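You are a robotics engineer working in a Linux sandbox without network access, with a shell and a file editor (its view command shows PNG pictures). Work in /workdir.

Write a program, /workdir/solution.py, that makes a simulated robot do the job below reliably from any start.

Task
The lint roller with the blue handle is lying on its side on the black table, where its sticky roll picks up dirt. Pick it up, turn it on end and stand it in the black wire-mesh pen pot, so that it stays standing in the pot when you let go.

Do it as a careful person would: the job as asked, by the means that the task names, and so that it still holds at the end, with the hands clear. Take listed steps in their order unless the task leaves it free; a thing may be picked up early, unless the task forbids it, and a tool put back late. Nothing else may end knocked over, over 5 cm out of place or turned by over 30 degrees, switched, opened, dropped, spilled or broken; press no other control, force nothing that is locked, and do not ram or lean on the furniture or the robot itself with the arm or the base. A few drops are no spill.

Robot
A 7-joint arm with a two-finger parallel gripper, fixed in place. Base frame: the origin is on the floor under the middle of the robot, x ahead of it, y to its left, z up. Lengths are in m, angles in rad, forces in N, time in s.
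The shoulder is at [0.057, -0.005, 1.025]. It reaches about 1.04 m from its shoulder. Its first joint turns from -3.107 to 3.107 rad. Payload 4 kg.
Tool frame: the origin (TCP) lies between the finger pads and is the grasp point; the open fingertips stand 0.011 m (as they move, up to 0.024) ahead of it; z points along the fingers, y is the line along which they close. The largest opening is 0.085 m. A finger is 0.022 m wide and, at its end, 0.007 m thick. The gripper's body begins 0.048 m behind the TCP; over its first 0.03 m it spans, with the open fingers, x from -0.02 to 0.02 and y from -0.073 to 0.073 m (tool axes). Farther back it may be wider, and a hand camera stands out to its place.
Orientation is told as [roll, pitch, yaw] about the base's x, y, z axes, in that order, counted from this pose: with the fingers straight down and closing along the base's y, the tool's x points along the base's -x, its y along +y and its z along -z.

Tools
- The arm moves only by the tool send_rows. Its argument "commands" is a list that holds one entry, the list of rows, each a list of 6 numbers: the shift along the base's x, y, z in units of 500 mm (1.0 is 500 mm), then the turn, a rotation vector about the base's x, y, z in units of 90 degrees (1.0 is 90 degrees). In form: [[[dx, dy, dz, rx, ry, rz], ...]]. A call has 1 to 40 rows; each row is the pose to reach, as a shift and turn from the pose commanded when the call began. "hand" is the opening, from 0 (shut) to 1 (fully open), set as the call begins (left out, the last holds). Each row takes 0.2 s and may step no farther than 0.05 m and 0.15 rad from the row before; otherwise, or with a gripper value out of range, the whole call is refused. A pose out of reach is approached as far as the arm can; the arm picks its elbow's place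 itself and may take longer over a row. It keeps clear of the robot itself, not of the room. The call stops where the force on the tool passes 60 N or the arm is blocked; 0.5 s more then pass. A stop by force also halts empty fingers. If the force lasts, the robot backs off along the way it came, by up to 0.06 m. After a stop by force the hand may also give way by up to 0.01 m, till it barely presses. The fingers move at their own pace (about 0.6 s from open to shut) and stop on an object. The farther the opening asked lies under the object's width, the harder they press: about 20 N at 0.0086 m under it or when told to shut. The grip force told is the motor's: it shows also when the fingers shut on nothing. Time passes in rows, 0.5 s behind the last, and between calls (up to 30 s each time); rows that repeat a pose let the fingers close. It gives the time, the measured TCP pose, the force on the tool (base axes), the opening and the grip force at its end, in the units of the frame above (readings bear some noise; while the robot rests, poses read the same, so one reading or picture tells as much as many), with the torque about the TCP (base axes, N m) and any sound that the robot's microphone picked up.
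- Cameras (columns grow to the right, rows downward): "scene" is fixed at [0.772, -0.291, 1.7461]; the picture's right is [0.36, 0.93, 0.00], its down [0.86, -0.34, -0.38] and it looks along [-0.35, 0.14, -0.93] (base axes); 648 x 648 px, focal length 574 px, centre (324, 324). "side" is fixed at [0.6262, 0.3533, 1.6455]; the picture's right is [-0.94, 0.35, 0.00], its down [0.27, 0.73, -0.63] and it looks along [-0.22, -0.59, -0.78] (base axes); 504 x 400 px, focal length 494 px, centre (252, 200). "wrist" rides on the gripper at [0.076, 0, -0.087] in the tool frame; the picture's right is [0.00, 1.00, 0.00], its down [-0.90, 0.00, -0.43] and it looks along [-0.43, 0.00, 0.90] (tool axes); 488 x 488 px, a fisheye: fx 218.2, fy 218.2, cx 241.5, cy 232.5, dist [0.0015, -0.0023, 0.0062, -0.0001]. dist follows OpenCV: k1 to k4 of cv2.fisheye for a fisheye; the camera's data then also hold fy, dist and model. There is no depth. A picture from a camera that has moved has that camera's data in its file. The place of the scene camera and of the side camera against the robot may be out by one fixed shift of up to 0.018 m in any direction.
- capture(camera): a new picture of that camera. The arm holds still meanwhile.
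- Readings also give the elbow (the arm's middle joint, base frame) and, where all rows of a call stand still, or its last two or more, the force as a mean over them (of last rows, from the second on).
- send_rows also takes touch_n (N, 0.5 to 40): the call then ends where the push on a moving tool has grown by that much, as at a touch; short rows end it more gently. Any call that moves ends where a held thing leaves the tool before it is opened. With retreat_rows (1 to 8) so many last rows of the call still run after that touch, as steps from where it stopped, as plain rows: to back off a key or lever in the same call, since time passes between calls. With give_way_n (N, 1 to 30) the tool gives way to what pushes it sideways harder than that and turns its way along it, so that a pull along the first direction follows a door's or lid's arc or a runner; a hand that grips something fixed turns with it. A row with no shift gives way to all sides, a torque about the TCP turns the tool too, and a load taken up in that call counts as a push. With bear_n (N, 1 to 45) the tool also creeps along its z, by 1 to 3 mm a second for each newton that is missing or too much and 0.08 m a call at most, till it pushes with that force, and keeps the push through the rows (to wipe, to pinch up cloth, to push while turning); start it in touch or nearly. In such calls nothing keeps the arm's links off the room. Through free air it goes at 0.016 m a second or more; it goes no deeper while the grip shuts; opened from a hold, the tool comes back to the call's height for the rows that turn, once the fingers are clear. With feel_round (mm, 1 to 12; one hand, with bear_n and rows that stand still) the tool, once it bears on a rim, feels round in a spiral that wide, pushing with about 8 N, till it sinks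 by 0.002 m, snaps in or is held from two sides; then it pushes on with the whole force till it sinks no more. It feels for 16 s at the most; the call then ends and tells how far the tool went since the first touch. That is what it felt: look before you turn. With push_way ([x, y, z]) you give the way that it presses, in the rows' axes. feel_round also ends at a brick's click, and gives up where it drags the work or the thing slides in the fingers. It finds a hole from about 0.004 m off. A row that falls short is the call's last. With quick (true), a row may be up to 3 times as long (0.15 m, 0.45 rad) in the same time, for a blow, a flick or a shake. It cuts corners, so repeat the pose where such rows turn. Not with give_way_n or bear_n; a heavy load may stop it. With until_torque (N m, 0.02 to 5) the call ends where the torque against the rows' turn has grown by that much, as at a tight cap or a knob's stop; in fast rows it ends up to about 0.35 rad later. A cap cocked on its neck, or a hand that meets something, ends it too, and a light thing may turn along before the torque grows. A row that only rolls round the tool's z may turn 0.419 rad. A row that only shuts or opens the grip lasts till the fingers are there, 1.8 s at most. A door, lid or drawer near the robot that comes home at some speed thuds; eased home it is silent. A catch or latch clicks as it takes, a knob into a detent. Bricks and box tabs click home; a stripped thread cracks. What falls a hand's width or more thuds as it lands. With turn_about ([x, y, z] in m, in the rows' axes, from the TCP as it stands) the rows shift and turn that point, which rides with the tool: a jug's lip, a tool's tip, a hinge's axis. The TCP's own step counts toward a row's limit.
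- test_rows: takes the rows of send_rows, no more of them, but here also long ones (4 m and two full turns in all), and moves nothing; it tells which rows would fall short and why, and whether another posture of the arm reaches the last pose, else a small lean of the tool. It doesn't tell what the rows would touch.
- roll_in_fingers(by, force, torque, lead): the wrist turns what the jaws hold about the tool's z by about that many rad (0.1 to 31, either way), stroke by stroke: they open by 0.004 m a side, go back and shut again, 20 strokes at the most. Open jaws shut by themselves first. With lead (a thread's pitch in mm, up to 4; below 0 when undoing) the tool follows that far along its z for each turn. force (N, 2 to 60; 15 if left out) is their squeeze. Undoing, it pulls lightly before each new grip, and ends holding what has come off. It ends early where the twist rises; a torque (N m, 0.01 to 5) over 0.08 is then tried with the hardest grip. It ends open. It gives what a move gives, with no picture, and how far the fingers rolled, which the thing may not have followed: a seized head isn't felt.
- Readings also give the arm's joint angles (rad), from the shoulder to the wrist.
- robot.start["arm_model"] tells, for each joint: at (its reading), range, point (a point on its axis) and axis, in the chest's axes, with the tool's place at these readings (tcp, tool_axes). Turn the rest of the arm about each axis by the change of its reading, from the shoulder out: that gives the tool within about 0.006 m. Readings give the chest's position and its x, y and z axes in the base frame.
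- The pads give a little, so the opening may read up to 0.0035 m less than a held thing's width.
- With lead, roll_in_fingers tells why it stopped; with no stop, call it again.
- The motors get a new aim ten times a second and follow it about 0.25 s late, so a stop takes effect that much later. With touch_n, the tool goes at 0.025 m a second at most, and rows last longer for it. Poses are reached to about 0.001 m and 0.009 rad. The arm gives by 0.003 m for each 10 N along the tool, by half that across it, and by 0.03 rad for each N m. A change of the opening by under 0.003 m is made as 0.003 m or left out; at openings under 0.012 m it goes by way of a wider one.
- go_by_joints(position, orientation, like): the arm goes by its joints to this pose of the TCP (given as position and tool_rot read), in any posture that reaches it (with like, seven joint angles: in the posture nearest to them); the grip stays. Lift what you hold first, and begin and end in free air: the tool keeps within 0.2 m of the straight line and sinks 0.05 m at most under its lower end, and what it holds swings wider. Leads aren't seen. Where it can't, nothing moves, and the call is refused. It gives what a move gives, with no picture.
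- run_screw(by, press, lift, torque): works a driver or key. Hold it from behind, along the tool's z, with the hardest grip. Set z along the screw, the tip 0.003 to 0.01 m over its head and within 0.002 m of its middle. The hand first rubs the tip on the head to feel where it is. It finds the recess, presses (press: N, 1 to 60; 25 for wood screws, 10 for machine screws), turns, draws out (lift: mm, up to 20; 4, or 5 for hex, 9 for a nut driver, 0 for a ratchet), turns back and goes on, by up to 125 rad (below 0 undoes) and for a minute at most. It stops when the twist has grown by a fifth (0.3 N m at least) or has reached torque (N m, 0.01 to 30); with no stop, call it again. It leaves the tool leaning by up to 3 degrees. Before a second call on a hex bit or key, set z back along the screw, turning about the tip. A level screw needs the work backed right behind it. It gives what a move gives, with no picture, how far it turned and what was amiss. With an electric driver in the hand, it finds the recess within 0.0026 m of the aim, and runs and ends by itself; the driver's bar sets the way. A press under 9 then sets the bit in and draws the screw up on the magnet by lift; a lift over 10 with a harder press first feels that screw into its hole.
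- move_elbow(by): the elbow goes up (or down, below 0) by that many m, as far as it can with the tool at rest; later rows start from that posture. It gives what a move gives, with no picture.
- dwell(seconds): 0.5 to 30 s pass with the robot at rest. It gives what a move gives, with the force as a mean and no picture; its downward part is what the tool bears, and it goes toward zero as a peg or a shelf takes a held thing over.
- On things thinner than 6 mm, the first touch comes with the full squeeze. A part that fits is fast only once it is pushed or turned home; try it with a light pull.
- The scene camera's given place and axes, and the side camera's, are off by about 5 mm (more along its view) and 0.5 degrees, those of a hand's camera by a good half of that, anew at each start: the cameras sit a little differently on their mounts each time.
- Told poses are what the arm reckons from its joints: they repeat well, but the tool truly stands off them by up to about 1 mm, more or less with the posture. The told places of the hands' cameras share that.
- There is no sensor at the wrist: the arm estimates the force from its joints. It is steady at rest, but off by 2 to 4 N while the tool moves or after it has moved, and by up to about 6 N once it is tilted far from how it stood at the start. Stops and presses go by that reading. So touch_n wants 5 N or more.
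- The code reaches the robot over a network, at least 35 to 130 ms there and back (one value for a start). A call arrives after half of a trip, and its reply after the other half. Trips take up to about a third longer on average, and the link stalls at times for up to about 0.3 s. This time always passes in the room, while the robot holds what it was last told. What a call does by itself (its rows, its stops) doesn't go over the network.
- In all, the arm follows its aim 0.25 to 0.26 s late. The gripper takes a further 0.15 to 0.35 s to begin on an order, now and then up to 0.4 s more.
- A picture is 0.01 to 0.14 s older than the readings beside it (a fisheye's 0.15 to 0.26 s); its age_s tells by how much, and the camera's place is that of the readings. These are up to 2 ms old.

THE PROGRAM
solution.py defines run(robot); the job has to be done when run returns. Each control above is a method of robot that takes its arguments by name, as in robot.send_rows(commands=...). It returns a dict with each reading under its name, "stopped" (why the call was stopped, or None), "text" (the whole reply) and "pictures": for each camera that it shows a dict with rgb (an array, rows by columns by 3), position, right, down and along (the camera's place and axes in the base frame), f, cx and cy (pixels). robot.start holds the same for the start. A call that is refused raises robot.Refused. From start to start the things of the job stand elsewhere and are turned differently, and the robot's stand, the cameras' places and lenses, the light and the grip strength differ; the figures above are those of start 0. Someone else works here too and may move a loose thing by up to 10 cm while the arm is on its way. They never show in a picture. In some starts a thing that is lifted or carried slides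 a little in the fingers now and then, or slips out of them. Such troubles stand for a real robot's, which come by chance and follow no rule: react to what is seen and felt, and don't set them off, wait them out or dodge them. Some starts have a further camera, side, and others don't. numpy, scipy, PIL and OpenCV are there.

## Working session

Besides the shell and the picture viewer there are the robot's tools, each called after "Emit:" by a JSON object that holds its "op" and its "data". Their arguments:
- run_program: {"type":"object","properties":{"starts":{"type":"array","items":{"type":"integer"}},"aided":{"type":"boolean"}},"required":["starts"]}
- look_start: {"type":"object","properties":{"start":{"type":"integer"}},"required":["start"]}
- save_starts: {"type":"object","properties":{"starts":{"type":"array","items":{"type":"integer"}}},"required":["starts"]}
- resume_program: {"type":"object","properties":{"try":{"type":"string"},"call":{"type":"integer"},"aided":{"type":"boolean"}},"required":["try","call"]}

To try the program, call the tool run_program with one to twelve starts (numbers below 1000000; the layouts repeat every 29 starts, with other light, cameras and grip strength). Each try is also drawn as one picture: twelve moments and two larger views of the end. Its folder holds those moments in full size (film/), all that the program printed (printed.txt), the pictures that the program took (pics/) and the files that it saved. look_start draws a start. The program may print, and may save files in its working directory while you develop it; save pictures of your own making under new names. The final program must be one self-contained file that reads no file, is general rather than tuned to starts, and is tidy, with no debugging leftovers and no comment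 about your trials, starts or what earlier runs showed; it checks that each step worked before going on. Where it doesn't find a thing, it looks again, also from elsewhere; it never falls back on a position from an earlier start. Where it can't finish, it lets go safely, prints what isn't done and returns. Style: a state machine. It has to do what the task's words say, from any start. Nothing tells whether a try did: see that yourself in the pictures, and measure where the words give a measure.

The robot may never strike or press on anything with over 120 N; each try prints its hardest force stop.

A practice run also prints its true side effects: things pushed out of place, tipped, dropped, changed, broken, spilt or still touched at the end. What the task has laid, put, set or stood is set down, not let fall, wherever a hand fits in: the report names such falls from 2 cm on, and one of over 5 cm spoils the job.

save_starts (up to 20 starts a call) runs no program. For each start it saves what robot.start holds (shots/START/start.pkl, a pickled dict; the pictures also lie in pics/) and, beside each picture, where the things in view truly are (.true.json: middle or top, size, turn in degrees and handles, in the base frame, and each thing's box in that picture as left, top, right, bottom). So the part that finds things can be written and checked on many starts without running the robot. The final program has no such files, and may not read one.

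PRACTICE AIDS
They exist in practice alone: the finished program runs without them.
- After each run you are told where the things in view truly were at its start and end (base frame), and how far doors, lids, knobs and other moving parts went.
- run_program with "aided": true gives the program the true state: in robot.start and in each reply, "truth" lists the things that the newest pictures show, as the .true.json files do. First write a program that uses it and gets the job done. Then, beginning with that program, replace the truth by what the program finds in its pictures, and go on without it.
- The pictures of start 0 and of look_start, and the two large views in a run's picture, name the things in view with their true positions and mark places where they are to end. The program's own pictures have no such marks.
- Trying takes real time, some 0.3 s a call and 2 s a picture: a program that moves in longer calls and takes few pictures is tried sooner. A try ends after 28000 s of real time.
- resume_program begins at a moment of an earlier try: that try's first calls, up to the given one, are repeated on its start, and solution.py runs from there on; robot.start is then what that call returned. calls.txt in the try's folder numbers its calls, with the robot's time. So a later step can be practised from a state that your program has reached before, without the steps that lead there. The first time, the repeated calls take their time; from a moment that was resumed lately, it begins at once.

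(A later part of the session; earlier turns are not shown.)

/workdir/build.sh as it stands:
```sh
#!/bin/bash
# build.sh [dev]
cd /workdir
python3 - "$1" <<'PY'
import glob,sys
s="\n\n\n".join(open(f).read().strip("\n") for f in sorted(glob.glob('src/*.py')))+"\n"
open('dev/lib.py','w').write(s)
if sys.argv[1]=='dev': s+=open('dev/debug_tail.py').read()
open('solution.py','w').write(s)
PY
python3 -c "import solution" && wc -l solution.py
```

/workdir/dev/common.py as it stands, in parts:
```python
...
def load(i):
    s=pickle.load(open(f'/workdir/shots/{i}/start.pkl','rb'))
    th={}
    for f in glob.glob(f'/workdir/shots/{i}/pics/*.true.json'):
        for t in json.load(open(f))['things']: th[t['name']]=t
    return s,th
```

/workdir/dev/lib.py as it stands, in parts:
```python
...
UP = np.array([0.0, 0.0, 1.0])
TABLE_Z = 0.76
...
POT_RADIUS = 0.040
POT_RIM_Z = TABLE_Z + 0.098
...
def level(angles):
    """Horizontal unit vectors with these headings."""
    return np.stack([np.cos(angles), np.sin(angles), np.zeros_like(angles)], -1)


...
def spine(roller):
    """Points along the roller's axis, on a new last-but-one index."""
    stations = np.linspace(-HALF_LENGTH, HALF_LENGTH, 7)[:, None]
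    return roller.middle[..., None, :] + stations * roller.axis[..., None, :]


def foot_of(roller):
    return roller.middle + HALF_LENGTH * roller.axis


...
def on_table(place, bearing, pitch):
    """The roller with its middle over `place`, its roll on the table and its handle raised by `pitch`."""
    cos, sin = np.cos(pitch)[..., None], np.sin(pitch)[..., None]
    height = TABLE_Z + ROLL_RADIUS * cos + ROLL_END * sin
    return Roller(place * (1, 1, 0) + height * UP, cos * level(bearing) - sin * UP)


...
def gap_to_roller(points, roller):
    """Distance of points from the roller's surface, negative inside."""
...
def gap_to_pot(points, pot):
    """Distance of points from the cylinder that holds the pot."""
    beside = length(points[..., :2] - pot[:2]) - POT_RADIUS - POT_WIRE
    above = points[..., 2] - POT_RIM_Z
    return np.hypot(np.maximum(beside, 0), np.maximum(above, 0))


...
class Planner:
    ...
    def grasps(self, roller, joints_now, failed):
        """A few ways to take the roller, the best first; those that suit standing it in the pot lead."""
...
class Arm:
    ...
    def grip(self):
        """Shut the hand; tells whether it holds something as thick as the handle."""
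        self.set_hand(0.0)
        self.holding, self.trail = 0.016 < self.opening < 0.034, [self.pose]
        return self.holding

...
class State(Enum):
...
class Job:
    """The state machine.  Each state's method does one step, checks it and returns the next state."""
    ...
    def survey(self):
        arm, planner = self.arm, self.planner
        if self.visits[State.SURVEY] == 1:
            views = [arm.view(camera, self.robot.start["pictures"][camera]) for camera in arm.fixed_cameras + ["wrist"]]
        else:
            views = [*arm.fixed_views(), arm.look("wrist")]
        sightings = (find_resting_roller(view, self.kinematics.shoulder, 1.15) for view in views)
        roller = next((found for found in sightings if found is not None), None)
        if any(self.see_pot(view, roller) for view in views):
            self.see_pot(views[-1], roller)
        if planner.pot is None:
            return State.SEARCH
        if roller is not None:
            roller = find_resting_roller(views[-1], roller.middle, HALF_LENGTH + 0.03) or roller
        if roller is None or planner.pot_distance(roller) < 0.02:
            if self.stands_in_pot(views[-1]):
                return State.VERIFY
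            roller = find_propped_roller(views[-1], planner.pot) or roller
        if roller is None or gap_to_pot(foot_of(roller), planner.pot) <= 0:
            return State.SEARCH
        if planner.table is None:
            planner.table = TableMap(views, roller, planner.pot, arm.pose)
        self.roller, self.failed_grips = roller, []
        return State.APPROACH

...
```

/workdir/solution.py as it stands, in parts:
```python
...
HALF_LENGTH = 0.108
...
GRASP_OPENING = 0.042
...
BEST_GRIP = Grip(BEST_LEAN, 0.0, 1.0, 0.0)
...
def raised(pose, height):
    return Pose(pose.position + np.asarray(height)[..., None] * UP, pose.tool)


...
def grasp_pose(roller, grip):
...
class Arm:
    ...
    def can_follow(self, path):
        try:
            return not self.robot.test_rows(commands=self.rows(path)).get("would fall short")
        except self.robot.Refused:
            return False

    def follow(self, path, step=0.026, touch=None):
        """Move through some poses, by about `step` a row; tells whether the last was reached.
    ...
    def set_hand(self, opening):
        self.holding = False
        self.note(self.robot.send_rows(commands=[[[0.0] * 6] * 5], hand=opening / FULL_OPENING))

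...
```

```bash
cd /workdir && head -75 runs/034_start344/trace.txt | cut -c1-200
```

```text
SURVEY 
      find_resting_roller scene [0.577 0.128 0.786] [ 0.867 -0.499  0.   ] ERR [ 25.   12.  -68.7] ax 48.3
      find_pot scene ok score 0.80 at [0.518 0.142] ERR [17.5  3.6]
      find_pot wrist ok score 0.37 at [0.5   0.137] ERR [-0.5 -1.4]
      find_resting_roller wrist None
      find_potted_roller wrist None
      find_propped_roller wrist None
APPROACH 
SEARCH 
   #1 go_by_joints  {} t 117.3 p [0.519 0.026 1.063] F [-2.3, -2.5, -2.3] w 0.0424 0.1 q [-0.3   0.52  0.    1.3  -0.54  1.63  2.09]  
SURVEY 
      find_resting_roller scene [0.577 0.128 0.786] [ 0.871 -0.492  0.   ] ERR [ 24.5  11.8 -68.7] ax 48.2
      find_pot scene ok score 0.59 at [0.518 0.142] ERR [17.5  3.6]
      find_pot wrist ok score 0.62 at [0.498 0.142] ERR [-2.5  4.1]
      find_resting_roller wrist None
      find_potted_roller wrist None
      find_propped_roller wrist [0.551 0.118 0.857] [ 0.614 -0.198 -0.764] ERR [-1.1  2.3  1.8] ax 1.1
APPROACH 
   #5 send_rows 3 {} t 120.0 p [0.518 0.026 1.07 ] F [-0.7, -2.8, -3.7] w 0.0424 0.0 q [-0.3   0.51 -0.    1.28 -0.54  1.65  2.08]  
   #6 go_by_joints  {} t 128.7 p [0.526 0.111 1.098] F [-2.0, -0.6, -1.1] w 0.0424 0.0 q [ 0.11  0.47  0.    1.1  -0.19  1.67 -0.55]  
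INSPECT 
      find_propped_roller wrist [0.554 0.117 0.855] [ 0.632 -0.216 -0.744] ERR [1.7 1.2 0.3] ax 0.8
   #9 send_rows 22 {} t 134.5 p [0.526 0.112 1.098] F [-1.7, -1.8, -2.5] w 0.0424 0.1 q [-0.06  0.49 -0.31  1.09 -0.05  1.65  0.83]  
      mount_error [-1.3  0.8 -4.8]
      find_pot wrist ok score 0.65 at [0.499 0.141] ERR [-1.5  2.6]
   #11 send_rows 22 {} t 139.8 p [0.526 0.111 1.098] F [-1.5, -3.9, -1.0] w 0.0424 0.0 q [ 0.11  0.46  0.    1.11 -0.19  1.66 -0.55]  
INSPECT 
      find_propped_roller wrist [0.552 0.117 0.854] [ 0.644 -0.223 -0.732] ERR [ 0.4  1.2 -0.6] ax 1.9
      find_pot wrist ok score 0.63 at [0.499 0.139] ERR [-1.   1.1]
TAKE lean 40 bank 10 face 1 pot 0
   #13 send_rows 5 {'hand': 0.49411764705882355} t 142.1 p [0.526 0.111 1.098] F [-1.4, -4.0, -0.8] w 0.0424 0.1 q [ 0.11  0.46  0.    1.11 -0.19  1.66 -0.55]  
   #14 send_rows 9 {} t 144.5 p [0.517 0.121 0.95 ] F [-1.1, -2.9, -0.3] w 0.0424 0.1 q [ 0.14  0.5  -0.    1.53 -0.19  1.16 -0.52]  
      find_propped_roller wrist [0.552 0.118 0.855] [ 0.636 -0.22  -0.74 ] ERR [-0.1  1.6  0. ] ax 1.2
      find_pot wrist ok score 0.52 at [0.499 0.14 ] ERR [-1.5  1.6]
   #16 send_rows 11 {'touch_n': 8} t 148.2 p [0.514 0.129 0.908] F [-1.3, -1.7, 1.2] w 0.0424 0.0 q [ 0.16  0.55 -0.01  1.6  -0.19  1.05 -0.52]  
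   #17 send_rows 5 {'hand': 0.0} t 150.2 p [0.514 0.13  0.908] F [-1.0, -2.0, 0.4] w 0.0256 43.0 q [ 0.16  0.55 -0.01  1.6  -0.19  1.05 -0.52]  
      find_held_roller station -64.7 lean 40.1 side 0.3 off -5.1 ERRfoot [ 1.2 -0.   3. ] ax 1.1
RELAY 
   #20 send_rows 24 {} t 156.5 p [ 0.693 -0.021  0.806] F [-2.7, -0.4, -0.8] w 0.0256 42.7 q [ 0.39  0.82  0.45  1.87  0.05 -0.13 -0.57]  
LAY_DOWN 
   #21 send_rows 8 {'touch_n': 6} t 158.8 p [ 0.693 -0.021  0.791] F [-2.9, -1.2, 1.9] w 0.0256 43.1 q [ 0.39  0.86  0.45  1.88  0.04 -0.18 -0.57]  
   #22 send_rows 5 {'hand': 0.49411764705882355} t 160.8 p [ 0.693 -0.022  0.791] F [-1.8, -1.6, 0.9] w 0.042 0.1 q [ 0.4   0.86  0.45  1.87  0.04 -0.16 -0.57]  
   #23 send_rows 7 {} t 162.8 p [ 0.663 -0.011  0.83 ] F [-3.3, -2.7, -3.4] w 0.042 0.1 q [ 0.47  0.75  0.5   1.96  0.03 -0.13 -0.56]  
   #24 send_rows 9 {} t 165.2 p [0.602 0.01  0.996] F [-3.3, -3.0, -3.8] w 0.042 0.0 q [ 0.86  0.35  0.85  1.98  0.11  0.28 -0.55]  
      find_propped_roller wrist None
      find_resting_roller wrist [ 0.756 -0.041  0.786] [ 0.943 -0.332  0.   ] ERR [0.  0.5 0.3] ax 0.1
APPROACH 
   #26 go_by_joints  {} t 168.6 p [ 0.671 -0.011  0.961] F [-3.9, -0.3, 0.9] w 0.042 0.1 q [ 0.11  0.48  0.    1.72  0.61  0.45 -0.93]  
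INSPECT 
      find_propped_roller wrist None
      find_resting_roller wrist [ 0.755 -0.041  0.786] [ 0.943 -0.332  0.   ] ERR [-0.8  1.   0.3] ax 0.0
      find_pot wrist None score 0.11 at [ 0.634 -0.003] ERR [ 135.  -141.4]
      find_pot scene None score 0.14 at [ 0.589 -0.01 ] ERR [  89.5 -147.9]
      find_pot side ok score 0.72 at [0.499 0.142] ERR [-0.5  4.1]
TAKE lean 35 bank 0 face 1 pot 1
   #31 send_rows 5 {'hand': 0.49411764705882355} t 171.1 p [ 0.672 -0.012  0.961] F [-3.7, -0.2, 0.3] w 0.042 0.1 q [ 0.11  0.48  0.    1.72  0.6   0.45 -0.92]  
   #32 send_rows 8 {} t 173.3 p [ 0.701 -0.021  0.826] F [-2.3, -2.1, -0.4] w 0.042 0.1 q [ 0.24  0.76  0.26  1.76  0.68  0.1  -1.1 ]  
      find_propped_roller wrist None
      find_resting_roller wrist [ 0.755 -0.041  0.786] [ 0.943 -0.332  0.   ] ERR [-0.7  0.9  0.3] ax 0.0
      find_pot wrist None score 0.02 at [ 0.646 -0.001] ERR [ 146.5 -139.4]
      find_pot scene ok score 0.41 at [0.517 0.141] ERR [18.   3.1]
   #35 send_rows 12 {'touch_n': 8} t 176.8 p [ 0.725 -0.031  0.789] F [-3.1, -1.4, 0.0] w 0.042 0.0 q [ 0.22  0.86  0.26  1.68  0.66  0.08 -1.09]  
   #36 send_rows 5 {'hand': 0.0} t 178.8 p [ 0.725 -0.03   0.789] F [-3.3, -1.3, 0.1] w 0.0217 43.2 q [ 0.22  0.87  0.26  1.68  0.66  0.08 -1.09]  
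      find_held_roller station -32.2 lean 34.7 side 0.1 off -1.9 ERRfoot [-0.9  1.5  1.6] ax 0.1
LIFT 
   #38 send_rows 6 {} t 181.2 p [ 0.725 -0.031  0.849] F [-3.0, -2.7, -2.5] w 0.0217 42.6 q [ 0.12  0.74  0.11  1.65  0.67  0.24 -1.02]  
      find_held_roller station -31.8 lean 34.8 side 0.1 off -2.3 ERRfoot [-0.8  1.3  1.2] ax 0.2
      find_pot wrist None score 0.00 at [ 0.345 -0.014] ERR [-154.5 -152.4]
      find_pot scene ok score 0.38 at [0.518 0.141] ERR [18.5  3.1]
UPEND 
   #42 send_rows 19 {} t 186.7 p [0.677 0.021 0.954] F [-0.8, -3.0, -4.1] w 0.0217 42.9 q [-0.13  0.94 -0.23  0.71 -0.    1.6  -1.1 ]  
   #43 send_rows 19 {} t 191.1 p [0.624 0.041 1.024] F [-3.5, -1.5, -6.2] w 0.0217 42.7 q [-0.64  0.78 -0.49  1.3  -0.65  1.29 -1.25]  
      find_held_roller station -32.2 lean 33.5 side 0.1 off -4.6 ERRfoot [ 0.4 -2.4  1.5] ax 1.2
      find_pot wrist ok score 0.63 at [0.496 0.141] ERR [-3.   2.6]
CARRY 
```

View /workdir/runs/034_start344/film.png

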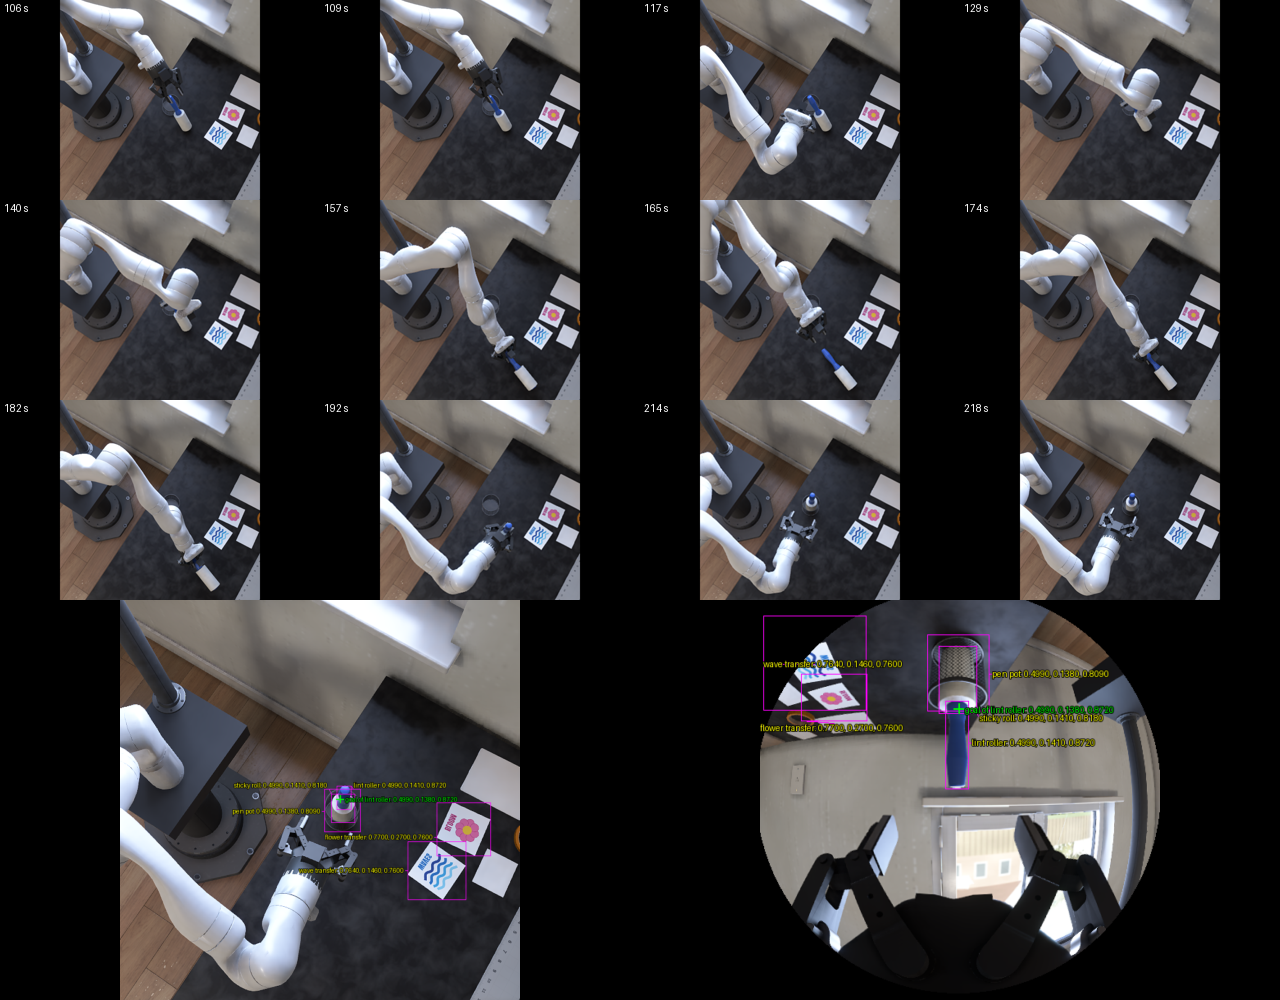

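```bash
cd /workdir && python3 - <<'E'
p='src/50_job.py'; s=open(p).read()
old="gap_to_pot(foot_of(roller), planner.pot) <= 0"
assert s.count(old)==1
open(p,'w').write(s.replace(old,"gap_to_pot(spine(roller), planner.pot).min() <= 0"))
E
./build.sh dev; cd dev && cat > t_prop3.py <<'E'
import sys,time
from common import load
from lib import *
def propped(pot,b,p):
    rim = pot + (POT_RIM_Z - TABLE_Z) * UP + POT_RADIUS * level(np.radians(np.arange(0,360,2)))
    for d in np.arange(0.2,0,-0.001):
        r=on_table(pot+d*level(b),b,p)
        if gap_to_roller(rim,r).min()<0.002: return r
class R: pass
for i in map(int,sys.argv[1:]):
    s,th=load(i); rb=R(); rb.start=s; job=Job(rb); job.visits[State.SURVEY]=1; job.survey(); pl=job.planner; pl.pot_doubt=0.006
    for p in (27,32,37,45,55,62,68,78):
        row=''
        for b in range(0,360,45):
            r=propped(pl.pot,np.radians(b),np.radians(p))
            if r is None or pl.table.top(foot_of(r)[None])[0]<0.0: row+=' - '; continue
            g=next(pl.grasps(r,job.arm.joints,[]),None)
            row+=' X ' if g is None else (' P ' if g.for_pot else 'r%d '%(100*g.grip.shift))
        print(i,p,row,flush=True)
E
(timeout 550 python3 t_prop3.py 25 2 7 > /tmp/a.txt & timeout 550 python3 t_prop3.py 0 11 21 > /tmp/b.txt; wait); cat /tmp/a.txt /tmp/b.txt
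```

```text
1566 solution.py
25 27  P  P  P  P  P  P  P  P 
25 32  P  P  P  P  P  P  P  P 
25 37 r6 r6  X  X r6 r6 r6 r6 
25 45 r3 r3  X  X r3 r3 r3 r3 
25 55 r0 r0  P  P  P  P  P  P 
25 62  X  X  P  P  P  P  P  P 
25 68  P  P  P  P  P  P  P  P 
25 78  P  P  P  P  P  P  P  P 
2 27  P  P  P  P  P  P  P  P 
2 32  P  P  P  P  P  P  P  P 
2 37 r6 r6  X  X r6 r6 r6 r6 
2 45 r3 r3  X r3 r3 r3 r3 r3 
2 55  X r0  P  P  P  P  P  P 
2 62  X  X  P  P  P  P  P r0 
2 68  P  P  P  P  P  P  P  P 
2 78  P  P  P  P  P  P  P  P 
7 27  P  P  P  P  P  P  P  P 
7 32  P  P  P  P  P  P  P  P 
7 37 r6 r6 r6 r6 r6 r6 r6 r6 
7 45 r3 r3 r3 r3 r3 r3 r3 r3 
7 55 r0  P  P  P  P  P  P  P 
7 62  X  P  P  P  P  P  P r0 
7 68  P  P  P  P  P  P  P  P 
7 78  P  P  P  P  P  P  P  P 
0 27  P  P  P  -  -  -  P  P 
0 32  P  P  P  -  -  -  P  P 
0 37 r6 r6 r6  -  -  - r6 r6 
0 45 r3 r3 r3  -  -  - r3 r3 
0 55 r0  P  P  -  -  -  P  P 
0 62  X  P  P  -  -  -  P  P 
0 68  P  P  P  -  -  -  P  P 
0 78  P  P  P  P  -  P  P  P 
11 27  P  P  P  -  -  -  P  P 
11 32  P  P  P  -  -  -  P  P 
11 37 r6 r6 r6  -  -  - r6 r6 
11 45 r3 r3 r3  -  -  - r3 r3 
11 55 r0  P  P  P  -  P  P  P 
11 62  X  P  P  P  -  P  P r0 
11 68  P  P  P  P  -  P  P  P 
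11 78  P  P  P  P  P  P  P  P 
21 27  P  P  P  -  -  -  P  P 
21 32  P  P  P  -  -  -  P  P 
21 37 r6 r6 r6  -  -  - r6 r6 
21 45 r3 r3 r3  -  -  - r3 r3 
21 55 r0  P  P  -  -  -  P  P 
21 62  X  P  P  -  -  -  P r0 
21 68  P  P  P  -  -  -  P  P 
21 78  P  P  P  -  -  -  P  P 
```

```bash
cd /workdir && cat > dev/scn_prop.py <<'E'


def _scenario(job):
    """Test: the first time, prop the roller on the pot; and skip the first verification."""
    real = job.carry; done = []
    def carry():
        if done: return real()
        done.append(1); pl, arm = job.planner, job.arm
        p = np.radians((37, 29, 70)[int(abs(job.robot.start['position'][0]) * 1e4) % 3] if _PITCH is None else _PITCH)
        rim = pl.pot + (POT_RIM_Z - TABLE_Z) * UP + POT_RADIUS * level(np.radians(np.arange(0, 360, 2)))
        for off in (0, .4, -.4, .8, -.8, 1.2, -1.2, 1.6, -1.6):
            b = job.bearing + np.pi + off
            r = next(r for r in (on_table(pl.pot + d * level(b), b, p) for d in np.arange(0.2, 0, -0.001)) if gap_to_roller(rim, r).min() < 0.002)
            foot = foot_of(r)
            if pl.table.bare(foot[None])[0] < 0.04: continue
            p0 = max(p + 0.04, np.radians(48)); ax = on_table(foot, b, p0).axis
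            target = on_table(foot - HALF_LENGTH * ax, b, p0)
            pose = grasp_pose(target, BEST_GRIP)
            path = [raised(pose, 0.13), raised(pose, 0.004)]
            if arm.can_follow(path): break
        print('staged pitch', np.degrees(p).round(), 'bearing', np.degrees(b).round())
        arm.follow(path[:1]); arm.follow(path[1:], step=0.01)
        arm.set_hand(GRASP_OPENING)
        return State.RECOVER
    job.carry = carry
    real_v = job.verify; seen = []
    def verify():
        if seen: return real_v()
        seen.append(1); job.visits[State.SEARCH] = 0
        return State.SEARCH
    job.verify = verify
E
./build.sh dev && cat dev/scn_prop.py >> solution.py && echo "_PITCH = 37" >> solution.py
```

```text
1566 solution.py
```

Emit:
{"op": "run_program", "data": {"starts": [7,2,11], "aided": true}}

```text
start 7: the program ran to its end; ended at 184 s after 155 calls; force stops 0; side effects: none; picture: runs/035_start7/film.png
truly, at the start (base frame, m): lint roller middle [0.865, -0.084, 0.786], turned 91.0 degrees; pen pot middle [0.475, -0.084, 0.809], turned -131.0 degrees
truly, at the end (base frame, m): lint roller middle [0.486, -0.013, 0.843], turned 80.0 degrees; pen pot middle [0.474, -0.089, 0.809], turned -131.0 degrees; sticky roll middle [0.494, 0.029, 0.811], turned to -2.2 degrees (shut 0.0, open 360.0)
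truly, parts that move: sticky roll turns from 0 (shut) to 360 (open) degrees: 0 at the start, -9.5 to 0 on the way, -2.2 at the end
staged pitch 37.0 bearing 440.0
Done: the lint roller stands in the pen pot.
surv appr insp insp appr insp take rela lay_ appr insp appr insp take lift upen reco surv appr sear surv appr sear surv appr sear surv appr sear surv appr sear surv appr sear surv appr sear surv appr sear surv appr sear surv appr sear surv appr sear surv appr sear surv appr sear surv appr sear surv appr sear surv sear surv appr sear surv appr sear surv appr sear surv veri surv veri t 184.4

start 2: the program ran to its end; ended at 303 s after 186 calls; force stops 0; side effects: none; picture: runs/035_start2/film.png
truly, at the start (base frame, m): lint roller middle [0.796, -0.168, 0.786], turned 126.0 degrees; pen pot middle [0.614, 0.098, 0.809], turned -71.0 degrees
truly, at the end (base frame, m): lint roller middle [0.59, 0.178, 0.786], turned 171.0 degrees; pen pot middle [0.618, 0.094, 0.809], turned -71.0 degrees; flower transfer middle [0.77, 0.27, 0.76], its own corners [[0.715, 0.314, 0.76], [0.726, 0.215, 0.76], [0.825, 0.225, 0.76], [0.815, 0.325, 0.76]], 100% lying open; sticky roll middle [0.536, 0.186, 0.786], turned to -42.4 degrees (shut 0.0, open 360.0); wave transfer middle [0.765, 0.145, 0.76], its own corners [[0.72, 0.199, 0.76], [0.711, 0.099, 0.76], [0.81, 0.091, 0.76], [0.819, 0.19, 0.76]], 100% lying open; blank photo plate middle [0.8, 0.42, 0.761], turned -87.0 degrees; blank fabric patch middle [0.885, 0.215, 0.761], its own corners [[0.842, 0.257, 0.761], [0.848, 0.167, 0.761], [0.928, 0.173, 0.761], [0.922, 0.262, 0.761]], 100% lying open; heat tape roll middle [0.925, 0.335, 0.767], turned -90.0 degrees
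truly, parts that move: sticky roll turns from 0 (shut) to 360 (open) degrees: 0 at the start, -42.4 to 1.3 on the way, -42.4 at the end
staged pitch 37.0 bearing 510.0
Not done: the lint roller is not seen standing in the pen pot (no success in reaching the roller).
surv appr insp insp take rela lay_ appr insp take lift upen reco surv appr sear surv appr sear surv appr sear surv appr sear surv appr sear surv appr sear surv appr sear surv appr insp appr sear surv appr sear surv appr sear surv appr sear surv appr sear surv appr sear surv appr sear surv appr sear surv appr sear surv appr sear surv appr sear surv appr sear surv appr sear surv appr sear surv appr sear surv appr sear surv appr sear surv appr sear surv appr sear surv appr sear surv give t 302.8

start 11: the program ran to its end; ended at 239 s after 189 calls; force stops 0; side effects: lint roller on the floor; picture: runs/035_start11/film.png
truly, at the start (base frame, m): lint roller middle [0.851, 0.014, 0.786], turned -129.0 degrees; pen pot middle [0.526, -0.065, 0.809], turned -150.0 degrees
truly, at the end (base frame, m): pen pot middle [0.526, -0.061, 0.809], turned -150.0 degrees
truly, parts that move: sticky roll turns from 0 (shut) to 360 (open) degrees: 0 at the start, -0.5 to 2.6 on the way, 2.6 at the end
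staged pitch 37.0 bearing 270.0
Not done: the lint roller is not seen standing in the pen pot (no success in finding the roller and the pot).
surv appr insp insp take rela lay_ appr insp take lift upen reco surv sear surv sear surv sear surv sear surv sear surv sear surv sear surv sear surv sear surv sear surv sear surv sear surv sear surv sear surv sear surv sear surv sear surv sear surv sear surv sear surv sear surv sear surv sear surv sear surv sear surv sear surv sear surv sear surv sear give t 238.9
```

```bash
cd /workdir && for s in 7 2 11; do echo "=== $s"; awk '/^UPEND/{p=1} p' runs/035_start$s/trace.txt | cut -c1-190 | head -42; done; echo ......; tail -42 runs/035_start7/trace.txt | cut -c1-190
```

```text
=== 7
UPEND 
   #41 send_rows 28 {} t 71.9 p [ 0.627 -0.106  1.024] F [-0.6, 0.8, -1.6] w 0.0217 26.5 q [0.47 0.93 0.6  0.99 0.46 1.55 1.31]  
      find_held_roller station -32.1 lean 33.4 side 0.1 off -5.4 ERRfoot [0.3 1.4 1.4] ax 1.0
      find_pot wrist ok score 0.37 at [ 0.473 -0.084] ERR [-2.  -0.2]
   #44 send_rows 12 {} t 75.5 p [ 0.486 -0.01   1.011] F [-0.8, 1.9, -1.8] w 0.0217 26.6 q [0.44 0.37 0.44 1.57 0.07 1.29 1.35]  
   #45 send_rows 15 {} t 79.0 p [ 0.486 -0.011  0.886] F [-0.4, -0.2, -0.8] w 0.0217 27.0 q [0.4  0.52 0.39 1.78 0.04 0.92 1.32]  
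   #46 send_rows 5 {'hand': 0.49411764705882355} t 80.9 p [ 0.486 -0.011  0.886] F [-0.8, -0.1, 0.7] w 0.0415 0.1 q [0.4  0.52 0.39 1.78 0.04 0.92 1.32]  
RECOVER 
   #47 send_rows 5 {'hand': 0.49411764705882355} t 82.5 p [ 0.486 -0.011  0.886] F [-0.7, -0.1, 0.7] w 0.0415 0.1 q [0.4  0.52 0.39 1.78 0.04 0.92 1.32]  
   #48 send_rows 6 {} t 84.2 p [ 0.488 -0.002  0.925] F [0.7, 0.2, 0.5] w 0.0415 0.1 q [0.44 0.47 0.42 1.72 0.05 1.04 1.31]  
   #49 send_rows 11 {} t 87.0 p [ 0.487 -0.002  1.069] F [1.2, 1.1, -0.5] w 0.0415 0.0 q [0.43 0.33 0.41 1.42 0.09 1.46 1.34]  
   #50 dwell  {} t 89.0 p [ 0.487 -0.002  1.069] F [1.0, 1.1, -0.3] w 0.0415 0.0 q [0.43 0.34 0.41 1.42 0.09 1.46 1.34]  
SURVEY 
      find_resting_roller scene [ 0.444 -0.008  0.786] [0.431 0.902 0.   ] ERR [-41.8   5.  -56.7] ax 38.7
      find_pot scene ok score 0.71 at [ 0.452 -0.085] ERR [-22.    4.3]
      find_pot wrist ok score 0.49 at [ 0.473 -0.092] ERR [-1.  -3.2]
      find_resting_roller wrist None
APPROACH 
SEARCH 
   #54 go_by_joints  {} t 94.0 p [ 0.417 -0.189  1.064] F [-1.6, 1.1, 1.5] w 0.0415 0.1 q [-0.91  0.34  0.    1.58 -0.56  1.5   2.08]  
SURVEY 
      find_resting_roller scene [ 0.445 -0.007  0.786] [0.431 0.902 0.   ] ERR [-41.3   5.9 -56.7] ax 38.7
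      find_pot scene ok score 0.71 at [ 0.452 -0.085] ERR [-22.    4.3]
      find_pot wrist ok score 0.63 at [ 0.475 -0.089] ERR [ 0.5 -0.2]
      find_resting_roller wrist None
APPROACH 
SEARCH 
   #58 send_rows 3 {} t 95.9 p [ 0.417 -0.189  1.07 ] F [-1.6, -0.3, 1.5] w 0.0415 0.0 q [-0.91  0.33  0.    1.56 -0.56  1.52  2.07]  
   #59 go_by_joints  {} t 99.8 p [ 0.458 -0.447  1.063] F [1.2, 1.1, -1.3] w 0.0415 0.0 q [-1.02  0.37  0.03  1.52 -0.53  0.83  0.97]  
SURVEY 
      find_resting_roller scene [ 0.444 -0.009  0.786] [0.43  0.903 0.   ]
      find_pot scene ok score 0.65 at [ 0.452 -0.084] ERR [-22.    4.8]
      find_pot wrist ok score 0.38 at [ 0.474 -0.085] ERR [0.  4.3]
      find_resting_roller wrist None
APPROACH 
SEARCH 
   #63 send_rows 3 {} t 101.6 p [ 0.458 -0.448  1.07 ] F [0.1, 1.0, -2.2] w 0.0415 0.0 q [-1.01  0.37  0.03  1.51 -0.52  0.85  0.96]  
   #64 go_by_joints  {} t 104.2 p [ 0.698 -0.004  1.063] F [-0.6, 1.5, 0.4] w 0.0415 0.1 q [-0.28  0.66  0.    1.04 -0.61  1.32  1.44]  
SURVEY 
      find_resting_roller scene [ 0.445 -0.007  0.786] [0.431 0.902 0.   ] ERR [-41.3   6.3 -56.7] ax 38.7
      find_pot scene None score 0.25 at [ 0.453 -0.084] ERR [-21.    4.8]
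      find_pot side ok score 0.51 at [ 0.454 -0.068] ERR [-20.   21.3]
=== 2
UPEND 
   #35 send_rows 20 {} t 72.7 p [ 0.741 -0.126  0.951] F [2.9, 0.2, -1.0] w 0.0215 43.8 q [0.1  0.91 0.35 0.83 0.07 1.26 1.86]  
   #36 send_rows 20 {} t 77.3 p [ 0.798 -0.034  1.023] F [3.6, 3.2, 0.0] w 0.0215 44.1 q [0.51 0.7  0.58 1.46 0.64 0.35 1.9 ]  
      find_held_roller station -32.1 lean 34.4 side 0.1 off -3.9 ERRfoot [-2.6  0.3  0.5] ax 0.8
      find_pot wrist None score 0.14 at [ 0.748 -0.023] ERR [ 133.9 -120.9]
      find_pot scene ok score 0.71 at [0.62  0.095] ERR [ 6.4 -2.9]
   #40 send_rows 15 {} t 81.7 p [0.546 0.15  1.011] F [1.7, -0.2, -2.8] w 0.0215 44.1 q [0.48 0.4  0.11 1.49 0.15 1.12 2.18]  
   #41 send_rows 15 {} t 85.2 p [0.545 0.148 0.886] F [0.8, -0.8, 0.8] w 0.0215 43.6 q [0.49 0.54 0.13 1.71 0.16 0.76 2.13]  
   #42 send_rows 5 {'hand': 0.49411764705882355} t 87.2 p [0.545 0.148 0.885] F [0.6, -0.8, 2.2] w 0.0422 0.1 q [0.49 0.54 0.13 1.71 0.16 0.76 2.13]  
RECOVER 
   #43 send_rows 5 {'hand': 0.49411764705882355} t 88.8 p [0.545 0.148 0.885] F [0.8, -0.9, 2.1] w 0.0422 0.0 q [0.49 0.54 0.13 1.71 0.16 0.76 2.13]  
   #44 send_rows 6 {} t 90.5 p [0.537 0.153 0.925] F [0.1, -0.3, -1.4] w 0.0422 0.0 q [0.5  0.48 0.12 1.68 0.17 0.86 2.12]  
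   #45 send_rows 11 {} t 93.3 p [0.537 0.153 1.07 ] F [2.0, -0.1, -0.6] w 0.0422 0.0 q [0.5  0.35 0.12 1.38 0.14 1.28 2.2 ]  
   #46 dwell  {} t 95.4 p [0.537 0.153 1.07 ] F [2.0, 0.0, -0.7] w 0.0422 0.0 q [0.5  0.35 0.12 1.38 0.14 1.28 2.2 ]  
SURVEY 
      find_resting_roller scene [0.595 0.175 0.786] [-0.989  0.149  0.   ] ERR [ 5.1 -2.5  0.3] ax 0.6
      find_pot scene ok score 0.75 at [0.624 0.092] ERR [ 6.4 -2.4]
      find_pot wrist ok score 0.61 at [0.619 0.092] ERR [ 0.9 -1.9]
      find_resting_roller wrist [0.588 0.179 0.786] [-0.988  0.153  0.   ] ERR [-1.7  0.6  0.3] ax 0.4
APPROACH 
SEARCH 
   #50 go_by_joints  {} t 101.7 p [ 0.6   -0.019  1.063] F [-1.0, -1.5, -2.9] w 0.0422 0.0 q [-0.38  0.6  -0.03  1.16 -0.58  1.53  1.82]  
SURVEY 
      find_resting_roller scene [0.595 0.176 0.786] [-0.989  0.151  0.   ] ERR [ 5.1 -2.4  0.3] ax 0.5
      find_pot scene ok score 0.72 at [0.625 0.092] ERR [ 6.9 -2.4]
      find_pot wrist ok score 0.75 at [0.617 0.095] ERR [-0.6  1.1]
      find_resting_roller wrist [0.589 0.178 0.786] [-0.989  0.149  0.   ] ERR [-0.7 -0.3  0.3] ax 0.6
APPROACH 
SEARCH 
   #54 send_rows 3 {} t 106.1 p [ 0.6   -0.019  1.07 ] F [-2.4, -0.4, -3.5] w 0.0422 0.1 q [-0.38  0.59 -0.03  1.14 -0.58  1.54  1.81]  
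   #55 go_by_joints  {} t 108.8 p [ 0.619 -0.344  1.063] F [0.4, 1.5, -1.3] w 0.0422 0.2 q [-0.83  0.83 -0.01  0.72 -0.6   1.56  1.52]  
SURVEY 
      find_resting_roller scene [0.595 0.176 0.786] [-0.989  0.151  0.   ]
      find_pot scene ok score 0.75 at [0.625 0.092] ERR [ 6.9 -2.4]
      find_pot wrist ok score 0.54 at [0.616 0.103] ERR [-1.6  9.1]
      find_resting_roller wrist [0.589 0.181 0.786] [-0.99   0.138  0.   ]
APPROACH 
SEARCH 
   #59 send_rows 3 {} t 113.9 p [ 0.618 -0.344  1.07 ] F [-0.2, 1.3, -1.3] w 0.0422 0.0 q [-0.83  0.83 -0.01  0.7  -0.6   1.58  1.5 ]  
   #60 go_by_joints  {} t 117.0 p [0.655 0.226 1.063] F [-1.1, -2.5, -2.8] w 0.0422 0.0 q [ 0.07  0.65 -0.03  1.06 -0.59  1.3   1.43]  
SURVEY 
      find_resting_roller scene None
=== 11
UPEND 
   #36 send_rows 28 {} t 63.2 p [ 0.669 -0.012  1.023] F [-3.0, -0.3, -2.0] w 0.022 23.1 q [-0.6   1.06 -0.63  0.73 -0.39  1.66 -1.36]  
      find_held_roller station -32.4 lean 34.3 side 0.2 off -3.9 ERRfoot [ 0.5 -1.3  1.4] ax 0.4
      find_pot wrist ok score 0.28 at [ 0.523 -0.066] ERR [-3.  -0.5]
   #39 send_rows 12 {} t 66.8 p [ 0.523 -0.14   1.012] F [-0.3, 0.4, -0.2] w 0.022 22.6 q [-0.68  0.56 -0.44  1.3   0.01  1.41 -1.28]  
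   #40 send_rows 15 {} t 70.3 p [ 0.523 -0.14   0.885] F [-0.6, 1.0, 1.7] w 0.022 22.5 q [-0.68  0.68 -0.42  1.52  0.05  1.06 -1.26]  
   #41 send_rows 5 {'hand': 0.49411764705882355} t 72.3 p [ 0.523 -0.141  0.885] F [-0.1, 0.3, 1.5] w 0.042 0.1 q [-0.69  0.68 -0.43  1.52  0.05  1.06 -1.25]  {'heard': 'thud'}
RECOVER 
   #42 send_rows 5 {'hand': 0.49411764705882355} t 73.8 p [ 0.523 -0.141  0.885] F [-0.2, 0.2, 1.5] w 0.042 0.1 q [-0.69  0.68 -0.43  1.52  0.05  1.06 -1.25]  {'heard': 'thud'}
   #43 send_rows 6 {} t 75.6 p [ 0.522 -0.15   0.925] F [-0.4, 0.5, -0.3] w 0.042 0.1 q [-0.7   0.64 -0.43  1.46  0.03  1.17 -1.24]  
   #44 send_rows 11 {} t 78.4 p [ 0.523 -0.15   1.069] F [-2.2, 0.5, 1.0] w 0.042 0.1 q [-0.69  0.53 -0.44  1.15 -0.01  1.57 -1.27]  
   #45 dwell  {} t 80.4 p [ 0.523 -0.15   1.069] F [-2.2, 0.6, 0.9] w 0.042 0.0 q [-0.69  0.53 -0.44  1.15 -0.01  1.57 -1.27]  
SURVEY 
      find_resting_roller scene None
      find_resting_roller side None
      find_resting_roller wrist None
      find_pot scene ok score 0.86 at [ 0.522 -0.06 ] ERR [-4.   1.5]
      find_pot wrist ok score 0.73 at [ 0.527 -0.057] ERR [1. 4.]
      find_potted_roller wrist None
      find_propped_roller wrist None
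SEARCH 
   #49 go_by_joints  {} t 85.5 p [0.507 0.053 1.064] F [-1.5, -1.0, 0.9] w 0.042 0.1 q [ 0.51  0.42  0.02  1.44  0.56  1.5  -1.99]  
SURVEY 
      find_resting_roller scene None
      find_resting_roller side None
      find_resting_roller wrist None
      find_pot scene ok score 0.85 at [ 0.522 -0.06 ] ERR [-4.   1.5]
      find_pot wrist ok score 0.73 at [ 0.526 -0.063] ERR [-0.  -1.5]
      find_potted_roller wrist None
      find_propped_roller wrist None
SEARCH 
   #53 send_rows 3 {} t 87.7 p [0.508 0.053 1.07 ] F [-0.5, 2.6, 0.1] w 0.042 0.1 q [ 0.51  0.43  0.02  1.42  0.57  1.52 -1.98]  
   #54 go_by_joints  {} t 90.1 p [ 0.687 -0.158  1.064] F [-0.1, 1.5, 1.9] w 0.0415 0.0 q [ 0.05  0.74  0.06  0.89  0.57  1.43 -1.46]  
SURVEY 
      find_resting_roller scene None
      find_resting_roller side None
      find_resting_roller wrist None
      find_pot scene ok score 0.86 at [ 0.522 -0.06 ] ERR [-4.   1.5]
      find_pot wrist None score 0.19 at [ 0.653 -0.168] ERR [ 127. -107.]
      find_potted_roller wrist None
      find_propped_roller wrist None
SEARCH 
......
   #133 send_rows 3 {} t 166.6 p [0.45 0.02 1.07] F [-0.8, 1.8, 0.3] w 0.0415 0.0 q [ 0.51  0.27  0.02  1.64  0.57  1.46 -2.02]  
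   #134 go_by_joints  {} t 169.6 p [ 0.583 -0.376  1.063] F [1.7, 1.5, 0.6] w 0.0415 0.0 q [-0.35  0.72 -0.    0.94  0.61  1.4  -1.48]  
SURVEY 
      find_resting_roller scene [ 0.445 -0.007  0.786] [0.432 0.902 0.   ]
      find_pot scene ok score 0.70 at [ 0.452 -0.085] ERR [-22.    4.3]
      find_pot wrist None score 0.03 at [ 0.593 -0.235] ERR [ 118.5 -145.7]
      find_resting_roller wrist None
APPROACH 
SEARCH 
   #138 send_rows 3 {} t 171.4 p [ 0.583 -0.376  1.07 ] F [2.9, 1.0, -0.3] w 0.0415 0.1 q [-0.35  0.71  0.    0.92  0.61  1.42 -1.46]  
   #139 go_by_joints  {} t 174.2 p [0.649 0.131 1.064] F [1.7, 1.1, -0.8] w 0.0415 0.0 q [ 0.43  0.4   0.    1.48  0.54  0.88 -1.04]  
SURVEY 
      find_resting_roller scene [ 0.444 -0.008  0.786] [0.432 0.902 0.   ] ERR [-41.8   5.  -56.7] ax 38.7
      find_pot scene ok score 0.72 at [ 0.452 -0.085] ERR [-22.    4.3]
      find_pot wrist None score 0.14 at [ 0.469 -0.091] ERR [-5.5 -1.7]
      find_resting_roller wrist None
APPROACH 
SEARCH 
   #143 send_rows 3 {} t 176.0 p [0.648 0.13  1.07 ] F [2.8, 2.0, -0.5] w 0.0415 0.1 q [ 0.42  0.4   0.    1.46  0.54  0.9  -1.03]  
   #144 go_by_joints  {} t 178.5 p [ 0.478 -0.059  1.063] F [2.2, 1.8, -2.5] w 0.0415 0.1 q [ 0.31  0.13  0.04  1.85  0.67  1.09 -1.62]  
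SURVEY 
      find_resting_roller scene [ 0.444 -0.008  0.786] [0.431 0.902 0.   ] ERR [-42.1   4.6 -56.7] ax 38.7
      find_pot scene ok score 0.71 at [ 0.452 -0.085] ERR [-22.    4.3]
      find_pot wrist ok score 0.60 at [ 0.472 -0.088] ERR [-2.5  0.8]
      find_resting_roller wrist [0.485 0.006 0.786] [0.151 0.989 0.   ] ERR [ -0.9  18.7 -56.7] ax 36.2
      find_potted_roller wrist [ 0.474 -0.056  0.866] [-0.129 -0.184 -0.974] ERR [-11.9 -42.7  22.8] ax 61.7
      find_pot wrist ok score 0.64 at [ 0.472 -0.088] ERR [-2.5  0.8]
VERIFY 
   #148 dwell  {} t 180.8 p [ 0.479 -0.058  1.063] F [2.2, 1.9, -2.6] w 0.0415 0.0 q [ 0.31  0.13  0.04  1.85  0.67  1.09 -1.62]  
      find_potted_roller wrist None
   #150 send_rows 3 {} t 182.0 p [ 0.479 -0.058  1.07 ] F [1.6, 1.0, -1.7] w 0.0415 0.1 q [ 0.31  0.12  0.04  1.83  0.66  1.11 -1.6 ]  
SURVEY 
      find_resting_roller scene [ 0.445 -0.007  0.786] [0.431 0.902 0.   ] ERR [-41.2   6.2 -56.7] ax 38.7
      find_pot scene ok score 0.71 at [ 0.452 -0.085] ERR [-22.    4.3]
      find_pot wrist ok score 0.59 at [ 0.472 -0.088] ERR [-2.   0.8]
      find_resting_roller wrist [0.486 0.005 0.786] [0.155 0.988 0.   ] ERR [ -0.4  18.2 -56.7] ax 36.2
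      find_potted_roller wrist [ 0.475 -0.054  0.866] [-0.127 -0.176 -0.976] ERR [-10.7 -41.1  22.8] ax 61.3
      find_pot wrist ok score 0.64 at [ 0.473 -0.088] ERR [-1.5  1.3]
VERIFY 
   #154 dwell  {} t 184.4 p [ 0.479 -0.058  1.07 ] F [1.6, 1.0, -1.7] w 0.0415 0.1 q [ 0.31  0.12  0.04  1.83  0.66  1.11 -1.6 ]  
      find_potted_roller wrist [ 0.475 -0.054  0.865] [-0.126 -0.18  -0.975] ERR [-11.1 -40.9  22.1] ax 61.5
      find_pot wrist ok score 0.63 at [ 0.472 -0.088] ERR [-2.   1.3]
```

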